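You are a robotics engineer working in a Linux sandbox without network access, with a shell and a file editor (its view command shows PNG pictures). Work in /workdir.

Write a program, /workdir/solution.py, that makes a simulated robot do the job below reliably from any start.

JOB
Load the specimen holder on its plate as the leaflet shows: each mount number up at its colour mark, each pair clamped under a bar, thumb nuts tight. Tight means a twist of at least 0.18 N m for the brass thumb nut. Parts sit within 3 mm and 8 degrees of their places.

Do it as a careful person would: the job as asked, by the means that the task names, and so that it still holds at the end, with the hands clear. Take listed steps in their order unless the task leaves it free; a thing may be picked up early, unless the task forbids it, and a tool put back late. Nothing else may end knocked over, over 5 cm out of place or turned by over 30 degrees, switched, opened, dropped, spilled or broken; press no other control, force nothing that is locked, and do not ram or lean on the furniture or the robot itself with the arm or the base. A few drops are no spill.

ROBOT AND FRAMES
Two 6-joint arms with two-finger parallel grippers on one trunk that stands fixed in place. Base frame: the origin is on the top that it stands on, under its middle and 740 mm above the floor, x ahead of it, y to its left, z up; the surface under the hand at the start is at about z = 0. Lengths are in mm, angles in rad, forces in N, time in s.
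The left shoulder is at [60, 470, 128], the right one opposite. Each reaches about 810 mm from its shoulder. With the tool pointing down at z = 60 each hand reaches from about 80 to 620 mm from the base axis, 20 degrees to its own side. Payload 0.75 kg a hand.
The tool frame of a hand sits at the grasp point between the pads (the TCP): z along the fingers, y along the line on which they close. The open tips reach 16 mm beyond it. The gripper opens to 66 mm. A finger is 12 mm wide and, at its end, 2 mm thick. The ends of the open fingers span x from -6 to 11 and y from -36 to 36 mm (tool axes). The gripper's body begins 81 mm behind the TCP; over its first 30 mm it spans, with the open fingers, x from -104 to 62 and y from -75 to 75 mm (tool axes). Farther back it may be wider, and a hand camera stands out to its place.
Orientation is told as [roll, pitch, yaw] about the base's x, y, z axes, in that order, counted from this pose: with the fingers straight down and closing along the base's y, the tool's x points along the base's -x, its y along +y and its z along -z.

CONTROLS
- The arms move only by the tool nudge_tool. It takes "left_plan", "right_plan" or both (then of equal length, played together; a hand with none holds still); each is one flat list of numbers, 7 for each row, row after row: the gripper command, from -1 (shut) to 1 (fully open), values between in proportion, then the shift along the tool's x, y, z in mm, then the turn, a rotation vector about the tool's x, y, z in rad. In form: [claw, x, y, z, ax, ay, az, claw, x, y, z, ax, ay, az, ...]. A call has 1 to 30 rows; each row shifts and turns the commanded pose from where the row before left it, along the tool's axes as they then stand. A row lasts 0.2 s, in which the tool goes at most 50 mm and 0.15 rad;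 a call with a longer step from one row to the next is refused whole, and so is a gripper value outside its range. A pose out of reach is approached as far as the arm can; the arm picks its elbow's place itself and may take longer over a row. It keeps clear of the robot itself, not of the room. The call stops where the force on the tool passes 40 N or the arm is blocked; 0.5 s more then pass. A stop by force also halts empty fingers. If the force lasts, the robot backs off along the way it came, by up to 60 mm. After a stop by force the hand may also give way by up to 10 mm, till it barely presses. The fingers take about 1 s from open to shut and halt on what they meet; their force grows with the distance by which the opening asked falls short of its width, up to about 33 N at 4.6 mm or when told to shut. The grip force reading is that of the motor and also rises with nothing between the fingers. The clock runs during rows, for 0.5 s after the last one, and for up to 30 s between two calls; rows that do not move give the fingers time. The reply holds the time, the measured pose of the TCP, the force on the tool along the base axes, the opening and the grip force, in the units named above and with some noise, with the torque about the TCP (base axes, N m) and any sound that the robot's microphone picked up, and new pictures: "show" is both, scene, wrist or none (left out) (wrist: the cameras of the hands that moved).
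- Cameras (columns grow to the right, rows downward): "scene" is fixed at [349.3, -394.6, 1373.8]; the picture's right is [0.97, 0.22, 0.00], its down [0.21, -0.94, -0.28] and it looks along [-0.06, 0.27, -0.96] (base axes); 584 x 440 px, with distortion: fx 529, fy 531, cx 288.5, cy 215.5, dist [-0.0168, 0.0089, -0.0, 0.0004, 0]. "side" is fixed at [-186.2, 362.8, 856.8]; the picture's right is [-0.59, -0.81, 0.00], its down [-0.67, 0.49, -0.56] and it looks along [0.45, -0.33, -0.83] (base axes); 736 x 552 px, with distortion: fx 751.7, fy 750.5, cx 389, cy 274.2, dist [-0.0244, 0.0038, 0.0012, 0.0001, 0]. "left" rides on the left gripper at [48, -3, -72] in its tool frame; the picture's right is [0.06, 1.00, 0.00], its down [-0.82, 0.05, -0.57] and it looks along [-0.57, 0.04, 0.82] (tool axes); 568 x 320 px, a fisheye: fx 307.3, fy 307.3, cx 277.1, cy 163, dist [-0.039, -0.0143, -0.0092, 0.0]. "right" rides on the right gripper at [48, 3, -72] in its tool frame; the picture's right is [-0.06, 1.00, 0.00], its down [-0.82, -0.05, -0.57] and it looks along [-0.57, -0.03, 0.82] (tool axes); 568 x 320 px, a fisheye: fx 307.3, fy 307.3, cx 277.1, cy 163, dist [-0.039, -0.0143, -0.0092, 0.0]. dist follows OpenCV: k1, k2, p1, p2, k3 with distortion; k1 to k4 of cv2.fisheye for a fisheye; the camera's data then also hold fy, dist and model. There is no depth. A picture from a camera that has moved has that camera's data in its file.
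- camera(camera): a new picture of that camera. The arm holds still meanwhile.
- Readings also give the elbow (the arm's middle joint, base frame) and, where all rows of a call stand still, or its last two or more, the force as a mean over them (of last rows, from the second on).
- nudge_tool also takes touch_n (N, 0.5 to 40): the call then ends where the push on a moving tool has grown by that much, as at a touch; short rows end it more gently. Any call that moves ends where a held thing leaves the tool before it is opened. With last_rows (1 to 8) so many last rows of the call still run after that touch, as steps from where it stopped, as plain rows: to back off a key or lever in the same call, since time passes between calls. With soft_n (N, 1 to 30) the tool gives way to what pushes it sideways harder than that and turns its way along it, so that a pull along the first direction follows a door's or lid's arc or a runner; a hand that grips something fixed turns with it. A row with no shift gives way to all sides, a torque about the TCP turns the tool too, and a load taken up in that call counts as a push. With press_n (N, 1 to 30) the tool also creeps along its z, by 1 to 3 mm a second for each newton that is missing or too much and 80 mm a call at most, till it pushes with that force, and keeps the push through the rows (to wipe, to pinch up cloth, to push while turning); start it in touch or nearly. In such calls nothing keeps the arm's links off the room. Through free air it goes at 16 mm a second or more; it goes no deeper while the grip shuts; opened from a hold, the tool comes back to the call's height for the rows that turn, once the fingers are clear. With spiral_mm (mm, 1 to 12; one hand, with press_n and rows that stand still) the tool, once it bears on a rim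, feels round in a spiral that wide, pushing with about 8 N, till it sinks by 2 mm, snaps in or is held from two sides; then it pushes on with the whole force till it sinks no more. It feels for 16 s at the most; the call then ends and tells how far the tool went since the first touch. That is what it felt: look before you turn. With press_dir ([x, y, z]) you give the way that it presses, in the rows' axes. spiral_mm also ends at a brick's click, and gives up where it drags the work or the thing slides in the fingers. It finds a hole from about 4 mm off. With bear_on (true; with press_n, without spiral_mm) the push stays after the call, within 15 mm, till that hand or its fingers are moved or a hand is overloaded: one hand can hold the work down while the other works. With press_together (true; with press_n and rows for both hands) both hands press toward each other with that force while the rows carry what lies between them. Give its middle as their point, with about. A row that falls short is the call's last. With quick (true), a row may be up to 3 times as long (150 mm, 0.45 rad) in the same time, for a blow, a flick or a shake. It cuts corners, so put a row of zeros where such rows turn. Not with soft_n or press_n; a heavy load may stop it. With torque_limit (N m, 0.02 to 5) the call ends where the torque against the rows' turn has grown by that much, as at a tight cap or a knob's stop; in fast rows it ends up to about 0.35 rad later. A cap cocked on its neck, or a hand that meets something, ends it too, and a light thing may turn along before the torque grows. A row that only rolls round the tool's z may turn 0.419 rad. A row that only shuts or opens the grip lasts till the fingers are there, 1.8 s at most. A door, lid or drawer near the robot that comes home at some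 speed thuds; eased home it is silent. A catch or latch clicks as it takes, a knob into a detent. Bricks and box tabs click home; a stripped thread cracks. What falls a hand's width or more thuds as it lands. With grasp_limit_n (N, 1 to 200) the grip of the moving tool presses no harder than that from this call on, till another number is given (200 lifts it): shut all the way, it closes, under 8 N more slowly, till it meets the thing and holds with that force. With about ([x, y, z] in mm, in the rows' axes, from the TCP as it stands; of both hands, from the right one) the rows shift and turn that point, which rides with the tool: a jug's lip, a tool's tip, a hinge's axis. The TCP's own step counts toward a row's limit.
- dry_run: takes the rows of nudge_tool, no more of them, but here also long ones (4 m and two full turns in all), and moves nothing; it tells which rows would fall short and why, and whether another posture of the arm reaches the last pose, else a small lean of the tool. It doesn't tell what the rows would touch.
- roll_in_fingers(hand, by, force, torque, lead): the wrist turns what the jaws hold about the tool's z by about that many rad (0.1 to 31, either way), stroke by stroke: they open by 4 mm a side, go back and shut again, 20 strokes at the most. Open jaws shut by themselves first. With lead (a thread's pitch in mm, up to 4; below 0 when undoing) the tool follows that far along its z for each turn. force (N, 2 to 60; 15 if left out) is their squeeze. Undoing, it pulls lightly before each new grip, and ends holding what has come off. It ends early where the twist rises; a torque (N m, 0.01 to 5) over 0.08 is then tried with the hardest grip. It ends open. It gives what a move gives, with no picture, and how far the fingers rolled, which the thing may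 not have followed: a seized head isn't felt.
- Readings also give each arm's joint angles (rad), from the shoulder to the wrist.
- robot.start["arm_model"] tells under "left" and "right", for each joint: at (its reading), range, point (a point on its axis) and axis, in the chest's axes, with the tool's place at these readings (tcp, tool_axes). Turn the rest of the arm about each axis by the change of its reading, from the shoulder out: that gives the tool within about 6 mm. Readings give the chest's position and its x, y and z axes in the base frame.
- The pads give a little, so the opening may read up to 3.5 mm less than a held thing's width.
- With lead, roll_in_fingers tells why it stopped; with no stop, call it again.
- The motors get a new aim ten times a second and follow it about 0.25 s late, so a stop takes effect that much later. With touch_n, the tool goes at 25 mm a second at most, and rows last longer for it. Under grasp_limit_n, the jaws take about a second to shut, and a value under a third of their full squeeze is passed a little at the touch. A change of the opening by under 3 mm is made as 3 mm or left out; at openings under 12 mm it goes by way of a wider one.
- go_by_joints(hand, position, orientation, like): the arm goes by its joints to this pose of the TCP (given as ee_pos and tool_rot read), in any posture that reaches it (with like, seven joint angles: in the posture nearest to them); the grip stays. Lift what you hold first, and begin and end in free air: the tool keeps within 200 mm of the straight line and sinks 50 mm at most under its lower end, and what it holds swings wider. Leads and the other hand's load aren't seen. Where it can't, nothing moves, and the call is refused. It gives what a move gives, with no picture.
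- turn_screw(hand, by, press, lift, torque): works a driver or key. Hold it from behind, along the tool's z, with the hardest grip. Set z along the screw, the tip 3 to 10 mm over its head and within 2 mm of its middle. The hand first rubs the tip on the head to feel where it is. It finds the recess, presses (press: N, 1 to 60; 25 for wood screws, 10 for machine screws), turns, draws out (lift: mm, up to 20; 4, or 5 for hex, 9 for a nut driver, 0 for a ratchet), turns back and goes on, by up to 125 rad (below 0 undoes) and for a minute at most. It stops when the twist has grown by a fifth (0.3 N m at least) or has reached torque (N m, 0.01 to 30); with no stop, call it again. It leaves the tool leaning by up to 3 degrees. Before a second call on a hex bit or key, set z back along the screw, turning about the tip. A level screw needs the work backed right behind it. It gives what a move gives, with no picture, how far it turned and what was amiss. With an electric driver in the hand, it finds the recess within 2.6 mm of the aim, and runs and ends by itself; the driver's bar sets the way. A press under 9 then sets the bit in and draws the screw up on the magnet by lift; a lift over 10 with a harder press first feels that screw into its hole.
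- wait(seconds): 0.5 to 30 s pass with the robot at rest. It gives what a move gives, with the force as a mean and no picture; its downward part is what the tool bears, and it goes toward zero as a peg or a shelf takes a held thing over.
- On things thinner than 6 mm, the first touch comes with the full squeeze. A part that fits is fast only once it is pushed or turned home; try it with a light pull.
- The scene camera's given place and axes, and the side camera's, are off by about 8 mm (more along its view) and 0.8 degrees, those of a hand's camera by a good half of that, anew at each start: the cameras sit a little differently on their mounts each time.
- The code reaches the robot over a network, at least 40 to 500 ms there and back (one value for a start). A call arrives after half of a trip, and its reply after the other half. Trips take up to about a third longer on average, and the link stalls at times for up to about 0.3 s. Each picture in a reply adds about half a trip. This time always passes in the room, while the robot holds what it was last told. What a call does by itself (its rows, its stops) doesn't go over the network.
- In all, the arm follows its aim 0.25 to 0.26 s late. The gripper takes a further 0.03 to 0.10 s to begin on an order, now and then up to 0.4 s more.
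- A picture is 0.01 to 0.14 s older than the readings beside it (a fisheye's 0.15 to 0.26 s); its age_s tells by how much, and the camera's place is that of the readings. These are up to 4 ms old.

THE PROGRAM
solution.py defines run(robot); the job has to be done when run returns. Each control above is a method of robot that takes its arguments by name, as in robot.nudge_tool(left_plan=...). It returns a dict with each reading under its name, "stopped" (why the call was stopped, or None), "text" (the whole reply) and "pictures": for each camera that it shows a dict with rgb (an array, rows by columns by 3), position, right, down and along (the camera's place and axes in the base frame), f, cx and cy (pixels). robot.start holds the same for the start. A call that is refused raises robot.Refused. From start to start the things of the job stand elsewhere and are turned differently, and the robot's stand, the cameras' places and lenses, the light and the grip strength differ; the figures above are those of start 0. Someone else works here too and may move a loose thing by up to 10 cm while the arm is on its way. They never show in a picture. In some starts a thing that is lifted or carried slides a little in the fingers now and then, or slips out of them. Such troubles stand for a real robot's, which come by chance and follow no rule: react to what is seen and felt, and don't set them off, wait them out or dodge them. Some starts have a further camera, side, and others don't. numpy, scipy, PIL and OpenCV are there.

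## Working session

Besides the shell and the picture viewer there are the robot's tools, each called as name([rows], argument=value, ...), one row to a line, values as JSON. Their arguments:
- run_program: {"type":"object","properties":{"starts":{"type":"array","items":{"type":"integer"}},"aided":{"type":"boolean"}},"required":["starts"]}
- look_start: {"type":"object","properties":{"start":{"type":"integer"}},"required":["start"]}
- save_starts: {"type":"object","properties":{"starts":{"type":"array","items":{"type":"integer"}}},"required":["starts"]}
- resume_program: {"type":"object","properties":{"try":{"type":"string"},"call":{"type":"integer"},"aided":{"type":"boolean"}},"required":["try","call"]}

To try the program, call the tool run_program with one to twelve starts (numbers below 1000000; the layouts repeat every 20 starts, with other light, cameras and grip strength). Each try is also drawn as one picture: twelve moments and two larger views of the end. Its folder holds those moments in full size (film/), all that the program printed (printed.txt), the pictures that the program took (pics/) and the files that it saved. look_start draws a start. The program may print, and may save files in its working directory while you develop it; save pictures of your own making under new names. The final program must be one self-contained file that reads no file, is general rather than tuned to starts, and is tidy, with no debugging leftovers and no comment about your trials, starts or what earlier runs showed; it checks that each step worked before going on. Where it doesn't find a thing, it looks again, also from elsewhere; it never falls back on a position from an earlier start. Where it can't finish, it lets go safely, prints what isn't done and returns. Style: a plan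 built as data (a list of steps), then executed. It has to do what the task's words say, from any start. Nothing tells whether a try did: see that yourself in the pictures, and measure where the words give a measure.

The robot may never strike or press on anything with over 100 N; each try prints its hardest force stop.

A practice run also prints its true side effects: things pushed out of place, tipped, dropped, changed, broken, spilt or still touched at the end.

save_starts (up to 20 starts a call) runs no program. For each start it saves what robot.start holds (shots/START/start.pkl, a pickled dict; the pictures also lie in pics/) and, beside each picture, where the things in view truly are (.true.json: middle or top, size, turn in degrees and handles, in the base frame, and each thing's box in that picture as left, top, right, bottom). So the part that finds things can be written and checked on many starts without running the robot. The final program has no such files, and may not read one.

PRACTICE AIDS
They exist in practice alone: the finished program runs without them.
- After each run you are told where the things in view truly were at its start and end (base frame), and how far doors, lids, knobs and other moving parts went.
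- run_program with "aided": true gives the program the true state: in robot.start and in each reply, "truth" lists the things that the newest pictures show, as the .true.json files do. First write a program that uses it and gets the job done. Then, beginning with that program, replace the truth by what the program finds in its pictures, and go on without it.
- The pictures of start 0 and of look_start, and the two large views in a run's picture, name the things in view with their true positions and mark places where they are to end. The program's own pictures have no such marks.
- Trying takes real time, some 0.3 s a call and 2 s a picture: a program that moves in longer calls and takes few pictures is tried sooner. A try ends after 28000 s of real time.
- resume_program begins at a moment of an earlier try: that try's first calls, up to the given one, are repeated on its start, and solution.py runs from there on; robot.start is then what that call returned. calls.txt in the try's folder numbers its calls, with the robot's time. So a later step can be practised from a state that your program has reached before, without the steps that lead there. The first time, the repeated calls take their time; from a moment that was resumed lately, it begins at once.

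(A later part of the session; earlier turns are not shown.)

```bash
cd /workdir && ls runs | tail -12 && wc -l solution.py && for d in runs/046_*; do echo "== $d"; cat $d/printed.txt | head -20; done
```

```text
045_start4017
045_start5215
046_start6000
046_start6001
046_start6002
046_start6003
046_start6005
046_start6008
046_start6013
046_start6014
046_start6015
046_start6016
1991 solution.py
== runs/046_start6000
== runs/046_start6001
== runs/046_start6002
disc onto the pins: the left arm was stopped (stopped in row 9 (left hand): the held thing left the tool; the commanded pose is now the measured one)
== runs/046_start6003
nut onto the stud over the black pair: the right arm was stopped (stopped in row 8 (right hand): the held thing left the tool; the commanded pose is now the measured one)
== runs/046_start6005
== runs/046_start6008
bar over the green pair: the left arm was stopped (stopped in row 12 (left hand): the held thing left the tool; the commanded pose is now the measured one)
== runs/046_start6013
== runs/046_start6014
== runs/046_start6015
== runs/046_start6016
```

```bash
cd /workdir && ls runs/046_start6016 runs/046_start6016/film | head -50
```

```text
runs/046_start6016:
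calls.txt
film
film.png
pics
printed.txt
solution.py

runs/046_start6016/film:
00_0s.png
01_66s.png
02_107s.png
03_186s.png
04_303s.png
05_420s.png
06_653s.png
07_849s.png
08_1050s.png
09_1294s.png
10_1516s.png
11_1821s.png
```

View /workdir/runs/046_start6016/film.png

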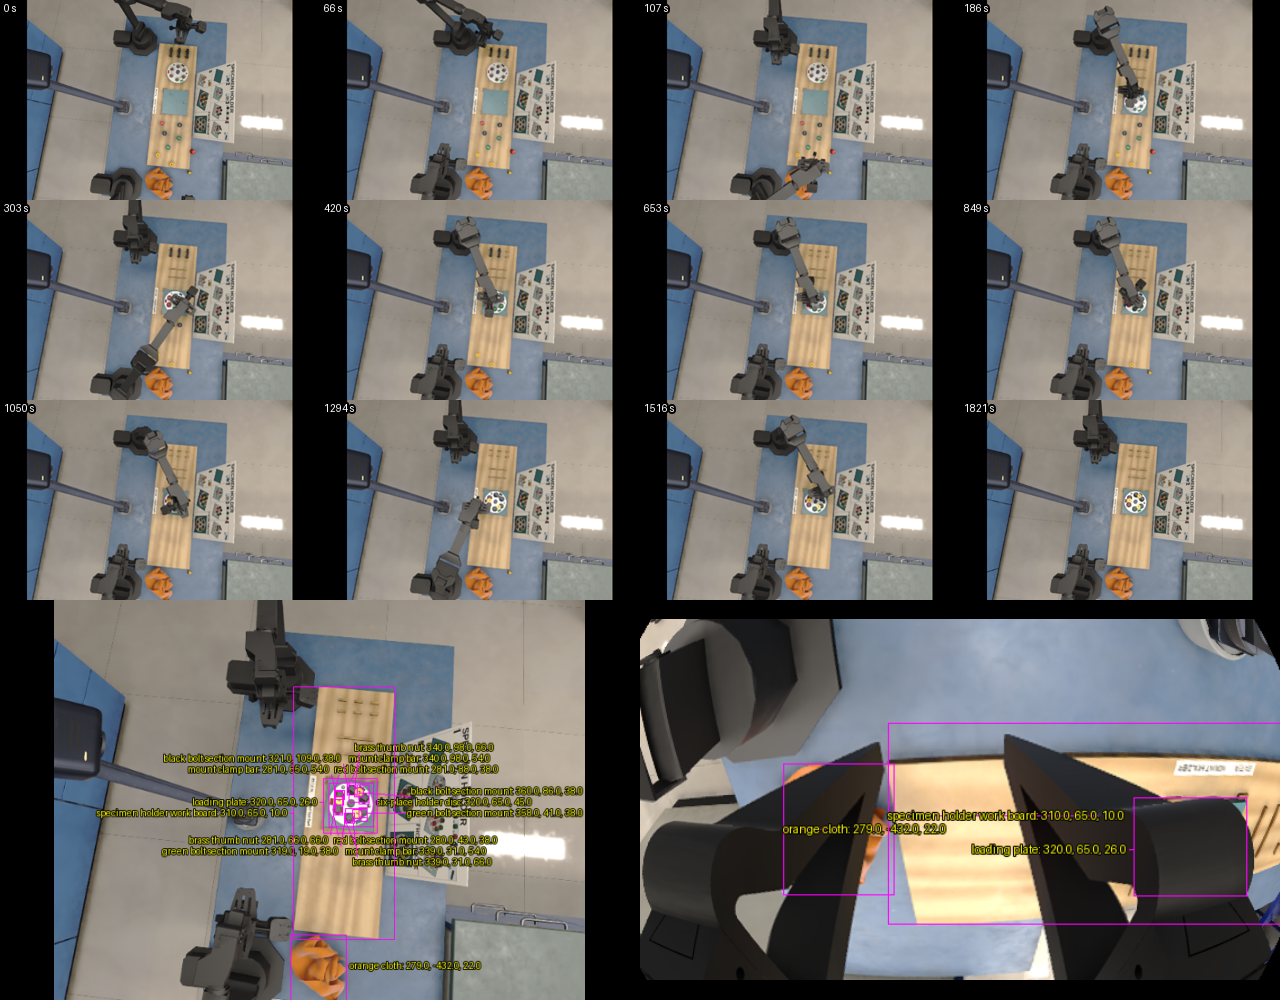

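View /workdir/runs/046_start6014/film.png

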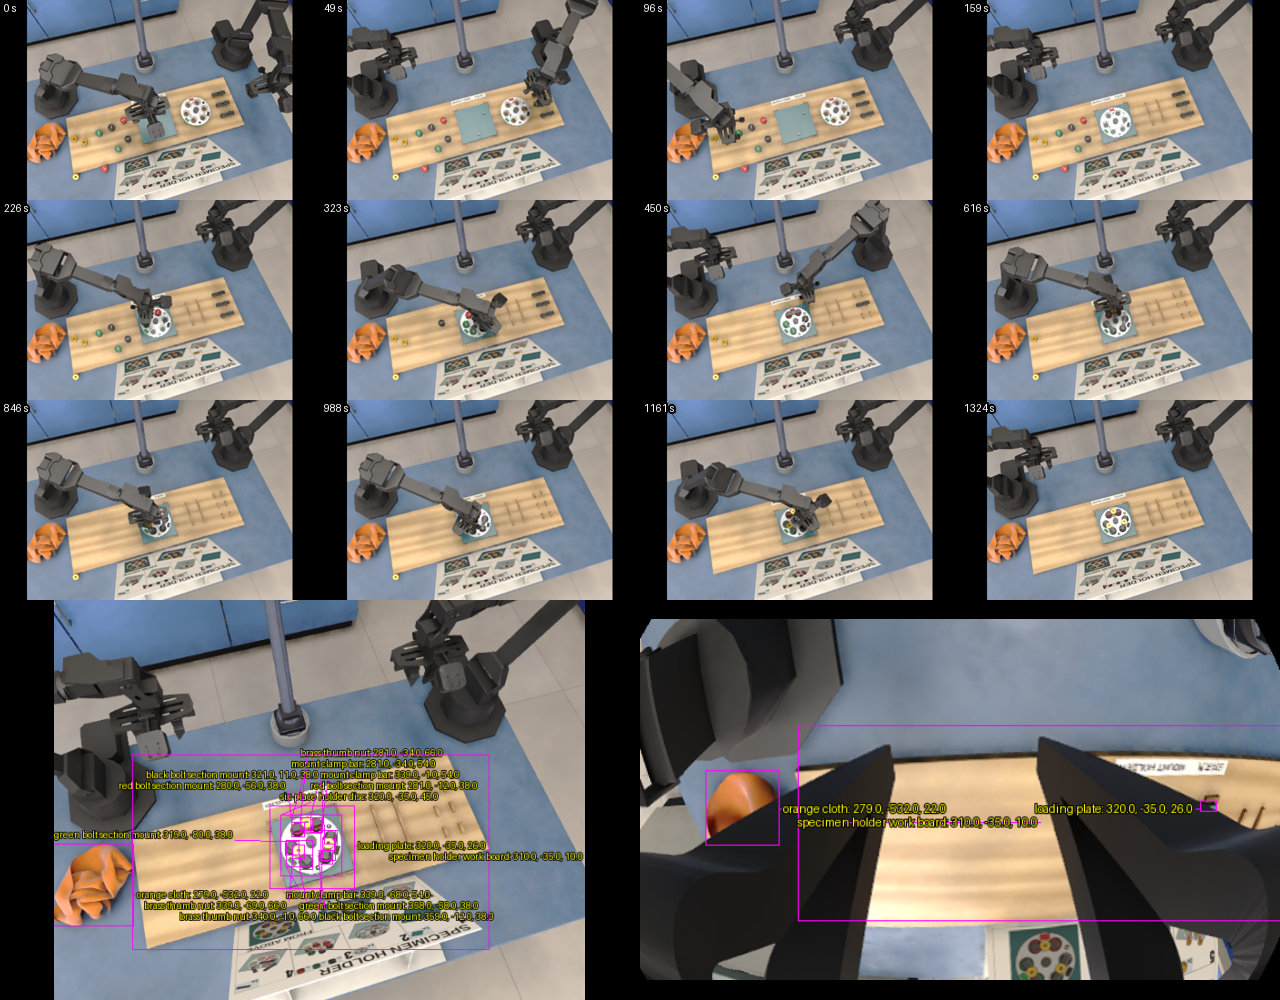

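run_program(starts=[6004,6006,6007,6009,6010,6011,6012,6017,6018,6019])

```text
start 6004: the program ran to its end; ended at 1151 s after 752 calls; force stops 0; side effects: none; picture: runs/047_start6004/film.png
truly, at the start (base frame, mm): six-place holder disc middle [320.0, 160.0, 41.0], turned -90.0 degrees; red bolt section mount middle [278.0, -160.0, 23.0], turned -18.0 degrees; red bolt section mount middle [414.0, -265.0, 23.0], turned 159.0 degrees; mount clamp bar middle [265.0, 300.0, 25.0], turned -90.0 degrees; green bolt section mount middle [360.0, -235.0, 23.0], turned -90.0 degrees; green bolt section mount middle [249.0, -306.0, 23.0], turned 144.0 degrees; mount clamp bar middle [320.0, 300.0, 25.0], turned -90.0 degrees; black bolt section mount middle [374.0, -189.0, 23.0], turned 73.0 degrees; black bolt section mount middle [270.0, -235.0, 23.0], turned -90.0 degrees; mount clamp bar middle [375.0, 300.0, 25.0], turned -90.0 degrees; brass thumb nut middle [249.0, -412.0, 20.0], turned 134.0 degrees; brass thumb nut middle [300.0, -368.0, 20.0], turned 171.0 degrees; brass thumb nut middle [370.0, -403.0, 20.0], turned 12.0 degrees; loading plate middle [320.0, -35.0, 26.0], turned -90.0 degrees; specimen holder work board middle [310.0, -35.0, 10.0], turned -90.0 degrees; specimen holder leaflet middle [545.0, -35.0, 133.0], turned -90.0 degrees
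truly, at the end (base frame, mm): six-place holder disc middle [320.0, -35.0, 45.0], turned -91.0 degrees; red bolt section mount middle [281.0, -12.0, 38.0], turned 22.0 degrees; red bolt section mount middle [280.0, -57.0, 38.0], turned -97.0 degrees; mount clamp bar middle [280.0, -34.0, 54.0], turned -92.0 degrees; green bolt section mount middle [319.0, -80.0, 38.0], turned -75.0 degrees; green bolt section mount middle [358.0, -58.0, 38.0], turned 114.0 degrees; mount clamp bar middle [338.0, -69.0, 54.0], turned -151.0 degrees; black bolt section mount middle [359.0, -13.0, 38.0], turned 144.0 degrees; black bolt section mount middle [320.0, 10.0, 38.0], turned -33.0 degrees; mount clamp bar middle [340.0, -2.0, 54.0], turned -31.0 degrees; brass thumb nut middle [339.0, -69.0, 66.0], turned -52.0 degrees; brass thumb nut middle [281.0, -35.0, 66.0], turned 30.0 degrees; brass thumb nut middle [340.0, -2.0, 66.0], turned -158.0 degrees; orange cloth middle [279.0, -532.0, 22.0], its own corners [[346.0, -505.0, 17.0], [326.0, -617.0, 22.0], [333.0, -561.0, 52.0], [242.0, -446.0, 1.0]], 22% lying open; loading plate middle [320.0, -35.0, 26.0], turned -90.0 degrees; specimen holder work board middle [310.0, -35.0, 10.0], turned -90.0 degrees

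start 6006: the program ran to its end; ended at 1203 s after 904 calls; force stops 0; side effects: none; picture: runs/047_start6006/film.png
truly, at the start (base frame, mm): six-place holder disc middle [320.0, 160.0, 41.0], turned -90.0 degrees; red bolt section mount middle [247.0, -169.0, 23.0], turned -116.0 degrees; red bolt section mount middle [409.0, -270.0, 23.0], turned 109.0 degrees; mount clamp bar middle [265.0, 300.0, 25.0], turned -90.0 degrees; green bolt section mount middle [360.0, -235.0, 23.0], turned -90.0 degrees; green bolt section mount middle [270.0, -295.0, 23.0], turned -90.0 degrees; mount clamp bar middle [320.0, 300.0, 25.0], turned -90.0 degrees; black bolt section mount middle [360.0, -175.0, 23.0], turned -90.0 degrees; black bolt section mount middle [270.0, -235.0, 23.0], turned -90.0 degrees; mount clamp bar middle [375.0, 300.0, 25.0], turned -90.0 degrees; brass thumb nut middle [301.0, -377.0, 20.0], turned 51.0 degrees; brass thumb nut middle [317.0, -316.0, 20.0], turned 104.0 degrees; brass thumb nut middle [407.0, -351.0, 20.0], turned -147.0 degrees; loading plate middle [320.0, -35.0, 26.0], turned -90.0 degrees; specimen holder work board middle [310.0, -35.0, 10.0], turned -90.0 degrees; specimen holder leaflet middle [545.0, -35.0, 133.0], turned -90.0 degrees
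truly, at the end (base frame, mm): six-place holder disc middle [319.0, -35.0, 45.0], turned -91.0 degrees; red bolt section mount middle [281.0, -13.0, 38.0], turned -71.0 degrees; red bolt section mount middle [280.0, -57.0, 38.0], turned 169.0 degrees; mount clamp bar middle [338.0, -69.0, 54.0], turned -150.0 degrees; green bolt section mount middle [358.0, -59.0, 38.0], turned -106.0 degrees; green bolt section mount middle [318.0, -80.0, 38.0], turned -75.0 degrees; mount clamp bar middle [281.0, -35.0, 54.0], turned -90.0 degrees; black bolt section mount middle [359.0, -13.0, 38.0], turned -9.0 degrees; black bolt section mount middle [320.0, 9.0, 38.0], turned -15.0 degrees; mount clamp bar middle [339.0, -2.0, 54.0], turned -31.0 degrees; brass thumb nut middle [339.0, -2.0, 66.0], turned -115.0 degrees; brass thumb nut middle [338.0, -69.0, 66.0], turned -101.0 degrees; brass thumb nut middle [280.0, -35.0, 66.0], turned 48.0 degrees; orange cloth middle [279.0, -532.0, 22.0], its own corners [[346.0, -505.0, 17.0], [326.0, -617.0, 22.0], [333.0, -561.0, 52.0], [242.0, -446.0, 1.0]], 22% lying open; loading plate middle [319.0, -36.0, 26.0], turned -90.0 degrees; specimen holder work board middle [310.0, -35.0, 10.0], turned -90.0 degrees
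bar over the green pair: the right arm was stopped (stopped in row 8 (right hand): the held thing left the tool; the commanded pose is now the measured one)

start 6007: the program ran to its end; ended at 1203 s after 871 calls; force stops 0; side effects: none; picture: runs/047_start6007/film.png
truly, at the start (base frame, mm): six-place holder disc middle [320.0, 160.0, 41.0], turned -90.0 degrees; red bolt section mount middle [291.0, -167.0, 23.0], turned -126.0 degrees; red bolt section mount middle [360.0, -295.0, 23.0], turned -90.0 degrees; mount clamp bar middle [265.0, 300.0, 25.0], turned -90.0 degrees; green bolt section mount middle [386.0, -244.0, 23.0], turned -117.0 degrees; green bolt section mount middle [300.0, -323.0, 23.0], turned 140.0 degrees; mount clamp bar middle [320.0, 300.0, 25.0], turned -90.0 degrees; black bolt section mount middle [346.0, -157.0, 23.0], turned -122.0 degrees; black bolt section mount middle [270.0, -235.0, 23.0], turned -90.0 degrees; mount clamp bar middle [375.0, 300.0, 25.0], turned -90.0 degrees; brass thumb nut middle [215.0, -360.0, 20.0], turned 92.0 degrees; brass thumb nut middle [331.0, -398.0, 20.0], turned 155.0 degrees; brass thumb nut middle [388.0, -387.0, 20.0], turned -78.0 degrees; loading plate middle [320.0, -35.0, 26.0], turned -90.0 degrees; specimen holder work board middle [310.0, -35.0, 10.0], turned -90.0 degrees; specimen holder leaflet middle [545.0, -35.0, 133.0], turned -90.0 degrees
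truly, at the end (base frame, mm): six-place holder disc middle [319.0, -36.0, 45.0], turned -91.0 degrees; red bolt section mount middle [280.0, -58.0, 38.0], turned -127.0 degrees; red bolt section mount middle [281.0, -12.0, 38.0], turned -19.0 degrees; mount clamp bar middle [280.0, -36.0, 54.0], turned -91.0 degrees; green bolt section mount middle [358.0, -58.0, 38.0], turned -120.0 degrees; green bolt section mount middle [318.0, -81.0, 38.0], turned 165.0 degrees; mount clamp bar middle [338.0, -69.0, 54.0], turned -151.0 degrees; black bolt section mount middle [320.0, 9.0, 38.0], turned -166.0 degrees; black bolt section mount middle [358.0, -14.0, 38.0], turned -134.0 degrees; mount clamp bar middle [339.0, -3.0, 54.0], turned -30.0 degrees; brass thumb nut middle [338.0, -70.0, 66.0], turned -113.0 degrees; brass thumb nut middle [339.0, -2.0, 66.0], turned -32.0 degrees; brass thumb nut middle [280.0, -35.0, 66.0], turned 115.0 degrees; orange cloth middle [279.0, -532.0, 22.0], its own corners [[346.0, -505.0, 17.0], [326.0, -617.0, 22.0], [333.0, -561.0, 52.0], [242.0, -446.0, 1.0]], 22% lying open; loading plate middle [319.0, -36.0, 26.0], turned -90.0 degrees; specimen holder work board middle [310.0, -35.0, 10.0], turned -90.0 degrees

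start 6009: the program ran to its end; ended at 1205 s after 755 calls; force stops 0; side effects: none; picture: runs/047_start6009/film.png
truly, at the start (base frame, mm): six-place holder disc middle [320.0, 160.0, 41.0], turned -90.0 degrees; red bolt section mount middle [270.0, -175.0, 23.0], turned -90.0 degrees; red bolt section mount middle [362.0, -282.0, 23.0], turned -177.0 degrees; mount clamp bar middle [265.0, 300.0, 25.0], turned -90.0 degrees; green bolt section mount middle [360.0, -235.0, 23.0], turned -90.0 degrees; green bolt section mount middle [267.0, -306.0, 23.0], turned -123.0 degrees; mount clamp bar middle [320.0, 300.0, 25.0], turned -90.0 degrees; black bolt section mount middle [387.0, -162.0, 23.0], turned 14.0 degrees; black bolt section mount middle [270.0, -235.0, 23.0], turned -90.0 degrees; mount clamp bar middle [375.0, 300.0, 25.0], turned -90.0 degrees; brass thumb nut middle [222.0, -403.0, 20.0], turned -176.0 degrees; brass thumb nut middle [305.0, -384.0, 20.0], turned -148.0 degrees; brass thumb nut middle [382.0, -335.0, 20.0], turned -55.0 degrees; orange cloth middle [279.0, -532.0, 22.0], its own corners [[346.0, -505.0, 17.0], [326.0, -617.0, 22.0], [333.0, -561.0, 52.0], [242.0, -446.0, 1.0]], 22% lying open
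truly, at the end (base frame, mm): six-place holder disc middle [320.0, -35.0, 45.0], turned -91.0 degrees; red bolt section mount middle [281.0, -11.0, 38.0], turned -47.0 degrees; red bolt section mount middle [280.0, -56.0, 38.0], turned -160.0 degrees; mount clamp bar middle [280.0, -35.0, 54.0], turned -90.0 degrees; green bolt section mount middle [320.0, -80.0, 38.0], turned -79.0 degrees; green bolt section mount middle [359.0, -57.0, 38.0], turned -153.0 degrees; mount clamp bar middle [339.0, -69.0, 54.0], turned -150.0 degrees; black bolt section mount middle [321.0, 11.0, 38.0], turned -47.0 degrees; black bolt section mount middle [359.0, -13.0, 38.0], turned -148.0 degrees; mount clamp bar middle [340.0, -1.0, 54.0], turned -30.0 degrees; brass thumb nut middle [339.0, -69.0, 66.0], turned 175.0 degrees; brass thumb nut middle [340.0, -1.0, 66.0], turned 40.0 degrees; brass thumb nut middle [281.0, -34.0, 66.0], turned 118.0 degrees; orange cloth middle [279.0, -532.0, 22.0], its own corners [[346.0, -505.0, 17.0], [326.0, -617.0, 22.0], [333.0, -561.0, 52.0], [242.0, -446.0, 1.0]], 22% lying open; loading plate middle [320.0, -35.0, 26.0], turned -90.0 degrees; specimen holder work board middle [310.0, -35.0, 10.0], turned -90.0 degrees

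start 6010: the program ran to its end; ended at 1097 s after 781 calls; force stops 0; side effects: none; picture: runs/047_start6010/film.png
truly, at the start (base frame, mm): six-place holder disc middle [320.0, 160.0, 41.0], turned -90.0 degrees; red bolt section mount middle [270.0, -175.0, 23.0], turned -90.0 degrees; red bolt section mount middle [390.0, -304.0, 23.0], turned -50.0 degrees; mount clamp bar middle [265.0, 300.0, 25.0], turned -90.0 degrees; green bolt section mount middle [396.0, -226.0, 23.0], turned -162.0 degrees; green bolt section mount middle [270.0, -295.0, 23.0], turned -90.0 degrees; mount clamp bar middle [320.0, 300.0, 25.0], turned -90.0 degrees; black bolt section mount middle [360.0, -175.0, 23.0], turned -90.0 degrees; black bolt section mount middle [270.0, -235.0, 23.0], turned -90.0 degrees; mount clamp bar middle [375.0, 300.0, 25.0], turned -90.0 degrees; brass thumb nut middle [260.0, -365.0, 20.0], turned -90.0 degrees; brass thumb nut middle [292.0, -408.0, 20.0], turned -10.0 degrees; brass thumb nut middle [406.0, -426.0, 20.0], turned 3.0 degrees; loading plate middle [320.0, -35.0, 26.0], turned -90.0 degrees; specimen holder work board middle [310.0, -35.0, 10.0], turned -90.0 degrees; specimen holder leaflet middle [545.0, -35.0, 133.0], turned -90.0 degrees
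truly, at the end (base frame, mm): six-place holder disc middle [320.0, -35.0, 45.0], turned -91.0 degrees; red bolt section mount middle [280.0, -56.0, 38.0], turned -61.0 degrees; red bolt section mount middle [282.0, -12.0, 38.0], turned 24.0 degrees; mount clamp bar middle [281.0, -34.0, 54.0], turned -91.0 degrees; green bolt section mount middle [358.0, -57.0, 38.0], turned -163.0 degrees; green bolt section mount middle [319.0, -80.0, 38.0], turned -75.0 degrees; mount clamp bar middle [339.0, -68.0, 54.0], turned -151.0 degrees; black bolt section mount middle [320.0, 10.0, 38.0], turned -133.0 degrees; black bolt section mount middle [359.0, -13.0, 38.0], turned -152.0 degrees; mount clamp bar middle [340.0, -2.0, 54.0], turned -30.0 degrees; brass thumb nut middle [281.0, -34.0, 66.0], turned 88.0 degrees; brass thumb nut middle [339.0, -69.0, 66.0], turned 165.0 degrees; brass thumb nut middle [340.0, -1.0, 66.0], turned 138.0 degrees; orange cloth middle [279.0, -532.0, 22.0], its own corners [[346.0, -505.0, 17.0], [326.0, -617.0, 22.0], [333.0, -561.0, 52.0], [242.0, -446.0, 1.0]], 22% lying open; loading plate middle [320.0, -35.0, 26.0], turned -90.0 degrees; specimen holder work board middle [310.0, -35.0, 10.0], turned -90.0 degrees

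start 6011: the program ran to its end; ended at 1336 s after 764 calls; force stops 0; side effects: none; picture: runs/047_start6011/film.png
truly, at the start (base frame, mm): six-place holder disc middle [320.0, 160.0, 41.0], turned -90.0 degrees; red bolt section mount middle [251.0, -168.0, 23.0], turned -123.0 degrees; red bolt section mount middle [411.0, -308.0, 23.0], turned -153.0 degrees; mount clamp bar middle [265.0, 300.0, 25.0], turned -90.0 degrees; green bolt section mount middle [410.0, -252.0, 23.0], turned -29.0 degrees; green bolt section mount middle [270.0, -295.0, 23.0], turned -90.0 degrees; mount clamp bar middle [320.0, 300.0, 25.0], turned -90.0 degrees; black bolt section mount middle [376.0, -172.0, 23.0], turned -150.0 degrees; black bolt section mount middle [270.0, -235.0, 23.0], turned -90.0 degrees; mount clamp bar middle [375.0, 300.0, 25.0], turned -90.0 degrees; brass thumb nut middle [238.0, -386.0, 20.0], turned -134.0 degrees; brass thumb nut middle [320.0, -365.0, 20.0], turned -90.0 degrees; brass thumb nut middle [358.0, -340.0, 20.0], turned -2.0 degrees; orange cloth middle [279.0, -532.0, 22.0], its own corners [[346.0, -505.0, 17.0], [326.0, -617.0, 22.0], [333.0, -561.0, 52.0], [242.0, -446.0, 1.0]], 22% lying open
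truly, at the end (base frame, mm): six-place holder disc middle [319.0, -36.0, 45.0], turned -91.0 degrees; red bolt section mount middle [281.0, -13.0, 38.0], turned -80.0 degrees; red bolt section mount middle [280.0, -58.0, 38.0], turned -109.0 degrees; mount clamp bar middle [280.0, -36.0, 54.0], turned -91.0 degrees; green bolt section mount middle [358.0, -58.0, 38.0], turned -97.0 degrees; green bolt section mount middle [318.0, -81.0, 38.0], turned -76.0 degrees; mount clamp bar middle [339.0, -70.0, 54.0], turned -151.0 degrees; black bolt section mount middle [358.0, -14.0, 38.0], turned -74.0 degrees; black bolt section mount middle [320.0, 10.0, 38.0], turned -136.0 degrees; mount clamp bar middle [339.0, -3.0, 54.0], turned -31.0 degrees; brass thumb nut middle [338.0, -70.0, 66.0], turned 44.0 degrees; brass thumb nut middle [339.0, -2.0, 66.0], turned 162.0 degrees; brass thumb nut middle [280.0, -35.0, 66.0], turned 176.0 degrees; orange cloth middle [279.0, -532.0, 22.0], its own corners [[346.0, -505.0, 17.0], [326.0, -617.0, 22.0], [333.0, -561.0, 52.0], [242.0, -446.0, 1.0]], 22% lying open; loading plate middle [319.0, -36.0, 26.0], turned -90.0 degrees; specimen holder work board middle [310.0, -35.0, 10.0], turned -90.0 degrees
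nut onto the stud over the black pair: the right arm was stopped (stopped in row 22 (right hand): the held thing left the tool; the commanded pose is now the measured one)

start 6012: the program ran to its end; ended at 1292 s after 735 calls; force stops 0; side effects: none; picture: runs/047_start6012/film.png
truly, at the start (base frame, mm): six-place holder disc middle [320.0, 160.0, 41.0], turned -90.0 degrees; red bolt section mount middle [270.0, -175.0, 23.0], turned -90.0 degrees; red bolt section mount middle [360.0, -295.0, 23.0], turned -90.0 degrees; mount clamp bar middle [265.0, 300.0, 25.0], turned -90.0 degrees; green bolt section mount middle [366.0, -248.0, 23.0], turned 156.0 degrees; green bolt section mount middle [262.0, -312.0, 23.0], turned -157.0 degrees; mount clamp bar middle [320.0, 300.0, 25.0], turned -90.0 degrees; black bolt section mount middle [398.0, -186.0, 23.0], turned 22.0 degrees; black bolt section mount middle [251.0, -228.0, 23.0], turned 129.0 degrees; mount clamp bar middle [375.0, 300.0, 25.0], turned -90.0 degrees; brass thumb nut middle [236.0, -379.0, 20.0], turned -60.0 degrees; brass thumb nut middle [344.0, -400.0, 20.0], turned -114.0 degrees; brass thumb nut middle [417.0, -399.0, 20.0], turned 34.0 degrees; loading plate middle [320.0, -35.0, 26.0], turned -90.0 degrees; specimen holder work board middle [310.0, -35.0, 10.0], turned -90.0 degrees; specimen holder leaflet middle [545.0, -35.0, 133.0], turned -90.0 degrees
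truly, at the end (base frame, mm): six-place holder disc middle [320.0, -35.0, 45.0], turned -91.0 degrees; red bolt section mount middle [280.0, -57.0, 38.0], turned -93.0 degrees; red bolt section mount middle [281.0, -12.0, 38.0], turned -15.0 degrees; mount clamp bar middle [281.0, -34.0, 54.0], turned -91.0 degrees; green bolt section mount middle [319.0, -80.0, 38.0], turned 170.0 degrees; green bolt section mount middle [358.0, -58.0, 38.0], turned 172.0 degrees; mount clamp bar middle [339.0, -69.0, 54.0], turned -151.0 degrees; black bolt section mount middle [321.0, 10.0, 38.0], turned 65.0 degrees; black bolt section mount middle [359.0, -13.0, 38.0], turned 68.0 degrees; mount clamp bar middle [340.0, -2.0, 54.0], turned -31.0 degrees; brass thumb nut middle [281.0, -34.0, 66.0], turned 114.0 degrees; brass thumb nut middle [340.0, -1.0, 66.0], turned 110.0 degrees; brass thumb nut middle [339.0, -69.0, 66.0], turned -153.0 degrees; orange cloth middle [279.0, -532.0, 22.0], its own corners [[346.0, -505.0, 17.0], [326.0, -617.0, 22.0], [333.0, -561.0, 52.0], [242.0, -446.0, 1.0]], 22% lying open; loading plate middle [320.0, -35.0, 26.0], turned -90.0 degrees; specimen holder work board middle [310.0, -35.0, 10.0], turned -90.0 degrees

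start 6017: the program ran to its end; ended at 1240 s after 748 calls; force stops 0; side effects: none; picture: runs/047_start6017/film.png
truly, at the start (base frame, mm): six-place holder disc middle [320.0, 160.0, 41.0], turned -90.0 degrees; red bolt section mount middle [270.0, -175.0, 23.0], turned -90.0 degrees; red bolt section mount middle [433.0, -297.0, 23.0], turned -76.0 degrees; mount clamp bar middle [265.0, 300.0, 25.0], turned -90.0 degrees; green bolt section mount middle [405.0, -236.0, 23.0], turned 118.0 degrees; green bolt section mount middle [246.0, -302.0, 23.0], turned -40.0 degrees; mount clamp bar middle [320.0, 300.0, 25.0], turned -90.0 degrees; black bolt section mount middle [391.0, -160.0, 23.0], turned -156.0 degrees; black bolt section mount middle [270.0, -235.0, 23.0], turned -90.0 degrees; mount clamp bar middle [375.0, 300.0, 25.0], turned -90.0 degrees; brass thumb nut middle [207.0, -356.0, 20.0], turned 26.0 degrees; brass thumb nut middle [315.0, -375.0, 20.0], turned 141.0 degrees; brass thumb nut middle [378.0, -325.0, 20.0], turned -107.0 degrees; loading plate middle [320.0, -35.0, 26.0], turned -90.0 degrees; specimen holder work board middle [310.0, -35.0, 10.0], turned -90.0 degrees; specimen holder leaflet middle [545.0, -35.0, 133.0], turned -90.0 degrees
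truly, at the end (base frame, mm): six-place holder disc middle [320.0, -35.0, 45.0], turned -91.0 degrees; red bolt section mount middle [281.0, -12.0, 38.0], turned -31.0 degrees; red bolt section mount middle [281.0, -58.0, 38.0], turned -93.0 degrees; mount clamp bar middle [281.0, -35.0, 54.0], turned -90.0 degrees; green bolt section mount middle [359.0, -58.0, 38.0], turned 133.0 degrees; green bolt section mount middle [320.0, -80.0, 38.0], turned -10.0 degrees; mount clamp bar middle [339.0, -68.0, 54.0], turned -150.0 degrees; black bolt section mount middle [320.0, 10.0, 38.0], turned 128.0 degrees; black bolt section mount middle [360.0, -13.0, 38.0], turned -24.0 degrees; mount clamp bar middle [340.0, -1.0, 54.0], turned -31.0 degrees; brass thumb nut middle [339.0, -69.0, 66.0], turned -129.0 degrees; brass thumb nut middle [340.0, -2.0, 66.0], turned -62.0 degrees; brass thumb nut middle [281.0, -35.0, 66.0], turned 78.0 degrees; orange cloth middle [279.0, -532.0, 22.0], its own corners [[346.0, -505.0, 17.0], [326.0, -617.0, 22.0], [333.0, -561.0, 52.0], [242.0, -446.0, 1.0]], 22% lying open; loading plate middle [320.0, -35.0, 26.0], turned -90.0 degrees; specimen holder work board middle [310.0, -35.0, 10.0], turned -90.0 degrees

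start 6018: the program ran to its end; ended at 1107 s after 794 calls; force stops 0; side effects: none; picture: runs/047_start6018/film.png
truly, at the start (base frame, mm): six-place holder disc middle [320.0, 160.0, 41.0], turned -90.0 degrees; red bolt section mount middle [283.0, -157.0, 23.0], turned -124.0 degrees; red bolt section mount middle [411.0, -278.0, 23.0], turned -155.0 degrees; mount clamp bar middle [265.0, 300.0, 25.0], turned -90.0 degrees; green bolt section mount middle [360.0, -235.0, 23.0], turned -90.0 degrees; green bolt section mount middle [265.0, -323.0, 23.0], turned 129.0 degrees; mount clamp bar middle [320.0, 300.0, 25.0], turned -90.0 degrees; black bolt section mount middle [393.0, -186.0, 23.0], turned 13.0 degrees; black bolt section mount middle [270.0, -235.0, 23.0], turned -90.0 degrees; mount clamp bar middle [375.0, 300.0, 25.0], turned -90.0 degrees; brass thumb nut middle [299.0, -409.0, 20.0], turned 17.0 degrees; brass thumb nut middle [326.0, -342.0, 20.0], turned 169.0 degrees; brass thumb nut middle [425.0, -339.0, 20.0], turned -47.0 degrees; orange cloth middle [279.0, -532.0, 22.0], its own corners [[346.0, -505.0, 17.0], [326.0, -617.0, 22.0], [333.0, -561.0, 52.0], [242.0, -446.0, 1.0]], 22% lying open
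truly, at the end (base frame, mm): six-place holder disc middle [320.0, -35.0, 45.0], turned -91.0 degrees; red bolt section mount middle [281.0, -12.0, 38.0], turned -81.0 degrees; red bolt section mount middle [281.0, -57.0, 38.0], turned -157.0 degrees; mount clamp bar middle [281.0, -35.0, 54.0], turned -90.0 degrees; green bolt section mount middle [319.0, -80.0, 38.0], turned -75.0 degrees; green bolt section mount middle [358.0, -58.0, 38.0], turned 115.0 degrees; mount clamp bar middle [339.0, -68.0, 54.0], turned -151.0 degrees; black bolt section mount middle [320.0, 10.0, 38.0], turned 76.0 degrees; black bolt section mount middle [359.0, -13.0, 38.0], turned -13.0 degrees; mount clamp bar middle [339.0, -2.0, 54.0], turned -29.0 degrees; brass thumb nut middle [340.0, -2.0, 66.0], turned -149.0 degrees; brass thumb nut middle [339.0, -69.0, 66.0], turned -27.0 degrees; brass thumb nut middle [281.0, -35.0, 66.0], turned 136.0 degrees; orange cloth middle [279.0, -532.0, 22.0], its own corners [[346.0, -505.0, 17.0], [326.0, -617.0, 22.0], [333.0, -561.0, 52.0], [242.0, -446.0, 1.0]], 22% lying open; loading plate middle [320.0, -35.0, 26.0], turned -90.0 degrees; specimen holder work board middle [310.0, -35.0, 10.0], turned -90.0 degrees

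start 6019: the program ran to its end; ended at 1114 s after 752 calls; force stops 0; side effects: none; picture: runs/047_start6019/film.png
truly, at the start (base frame, mm): six-place holder disc middle [320.0, 160.0, 41.0], turned -90.0 degrees; red bolt section mount middle [270.0, -175.0, 23.0], turned -90.0 degrees; red bolt section mount middle [396.0, -293.0, 23.0], turned 79.0 degrees; mount clamp bar middle [265.0, 300.0, 25.0], turned -90.0 degrees; green bolt section mount middle [360.0, -235.0, 23.0], turned -90.0 degrees; green bolt section mount middle [270.0, -295.0, 23.0], turned -90.0 degrees; mount clamp bar middle [320.0, 300.0, 25.0], turned -90.0 degrees; black bolt section mount middle [405.0, -182.0, 23.0], turned 41.0 degrees; black bolt section mount middle [270.0, -235.0, 23.0], turned -90.0 degrees; mount clamp bar middle [375.0, 300.0, 25.0], turned -90.0 degrees; brass thumb nut middle [207.0, -379.0, 20.0], turned 174.0 degrees; brass thumb nut middle [314.0, -348.0, 20.0], turned -31.0 degrees; brass thumb nut middle [365.0, -415.0, 20.0], turned 139.0 degrees; loading plate middle [320.0, -35.0, 26.0], turned -90.0 degrees; specimen holder work board middle [310.0, -35.0, 10.0], turned -90.0 degrees; specimen holder leaflet middle [545.0, -35.0, 133.0], turned -90.0 degrees
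truly, at the end (base frame, mm): six-place holder disc middle [319.0, -35.0, 45.0], turned -91.0 degrees; red bolt section mount middle [280.0, -57.0, 38.0], turned -76.0 degrees; red bolt section mount middle [280.0, -12.0, 38.0], turned 154.0 degrees; mount clamp bar middle [338.0, -69.0, 54.0], turned -151.0 degrees; green bolt section mount middle [318.0, -80.0, 38.0], turned -74.0 degrees; green bolt section mount middle [358.0, -58.0, 38.0], turned -121.0 degrees; mount clamp bar middle [280.0, -34.0, 54.0], turned -90.0 degrees; black bolt section mount middle [319.0, 9.0, 38.0], turned -35.0 degrees; black bolt section mount middle [358.0, -14.0, 38.0], turned -151.0 degrees; mount clamp bar middle [339.0, -2.0, 54.0], turned -30.0 degrees; brass thumb nut middle [280.0, -35.0, 66.0], turned -13.0 degrees; brass thumb nut middle [339.0, -2.0, 66.0], turned 136.0 degrees; brass thumb nut middle [338.0, -69.0, 66.0], turned -57.0 degrees; orange cloth middle [279.0, -532.0, 22.0], its own corners [[346.0, -505.0, 17.0], [326.0, -617.0, 22.0], [333.0, -561.0, 52.0], [242.0, -446.0, 1.0]], 22% lying open; loading plate middle [320.0, -36.0, 26.0], turned -90.0 degrees; specimen holder work board middle [310.0, -35.0, 10.0], turned -90.0 degrees
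nut onto the stud over the green pair: the right arm was stopped (stopped in row 6 (right hand): the held thing left the tool; the commanded pose is now the measured one)
```

```bash
cd /workdir && cmp solution.py runs/047_start6019/solution.py && echo same; ls runs/047_start6019/pics | wc -l; ls runs/047_start6019/pics | tail -20; tail -15 runs/047_start6019/calls.txt | cut -c1-200; ls; grep -n "^def \|^class \|^    def " solution.py | wc -l
```

```text
same
164
461_right.json
461_right.png
464_right.json
464_right.png
472_right.json
472_right.png
476_right.json
476_right.png
621_right.json
621_right.png
624_right.json
624_right.png
631_right.json
631_right.png
639_right.json
639_right.png
643_right.json
643_right.png
804_right.json
804_right.png
738 1094.7 s nudge_tool
739 1097.0 s nudge_tool
740 1098.0 s nudge_tool
741 1099.0 s nudge_tool
742 1100.0 s nudge_tool
743 1101.4 s nudge_tool
744 1102.2 s nudge_tool
745 1103.1 s nudge_tool
746 1103.9 s nudge_tool
747 1104.7 s nudge_tool
748 1105.5 s nudge_tool
749 1106.7 s nudge_tool
750 1109.0 s nudge_tool
751 1109.0 s camera
752 1113.9 s nudge_tool
__pycache__
ba.pkl
bak
brass.pkl
build.sh
crop.py
dev.py
devhead.py
ds.py
dv.py
e.py
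ed.py
exp
exp_cal.py
faces.pkl
faces2.pkl
final.py
index.pkl
kin.py
lg.sh
mont.py
n1.py
n10.py
n11.py
n12.py
n13.py
n14.py
n15.py
n16.py
n17.py
n18.py
n19.py
n2.py
n20.py
n21.py
n22.py
n23.py
n24.py
n25.py
n26.py
n27.py
n28.py
n29.py
n3.py
n30.py
n31.py
n32.py
n33.py
n34.py
n35.py
n36.py
n37.py
n4.py
n5.py
n6.py
n7.py
n8.py
n9.py
ortho.py
pics
pics.py
plot.py
r1.py
r2.py
rec.py
resume.txt
runs
shift.py
shots
sol.py
solution.py
solution_prev.py
src
start0
sumry.py
t1.py
t10.py
t2.py
t3.py
t4.py
t5.py
t6.py
t7.py
t8.py
t9.py
tq.py
u1.py
u10.py
u11.py
u12.py
u13.py
u14.py
u15.py
u16.py
u17.py
u2.py
u3.py
u4.py
u5.py
u6.py
u7.py
u8.py
u9.py
v
vis0.py
212
```

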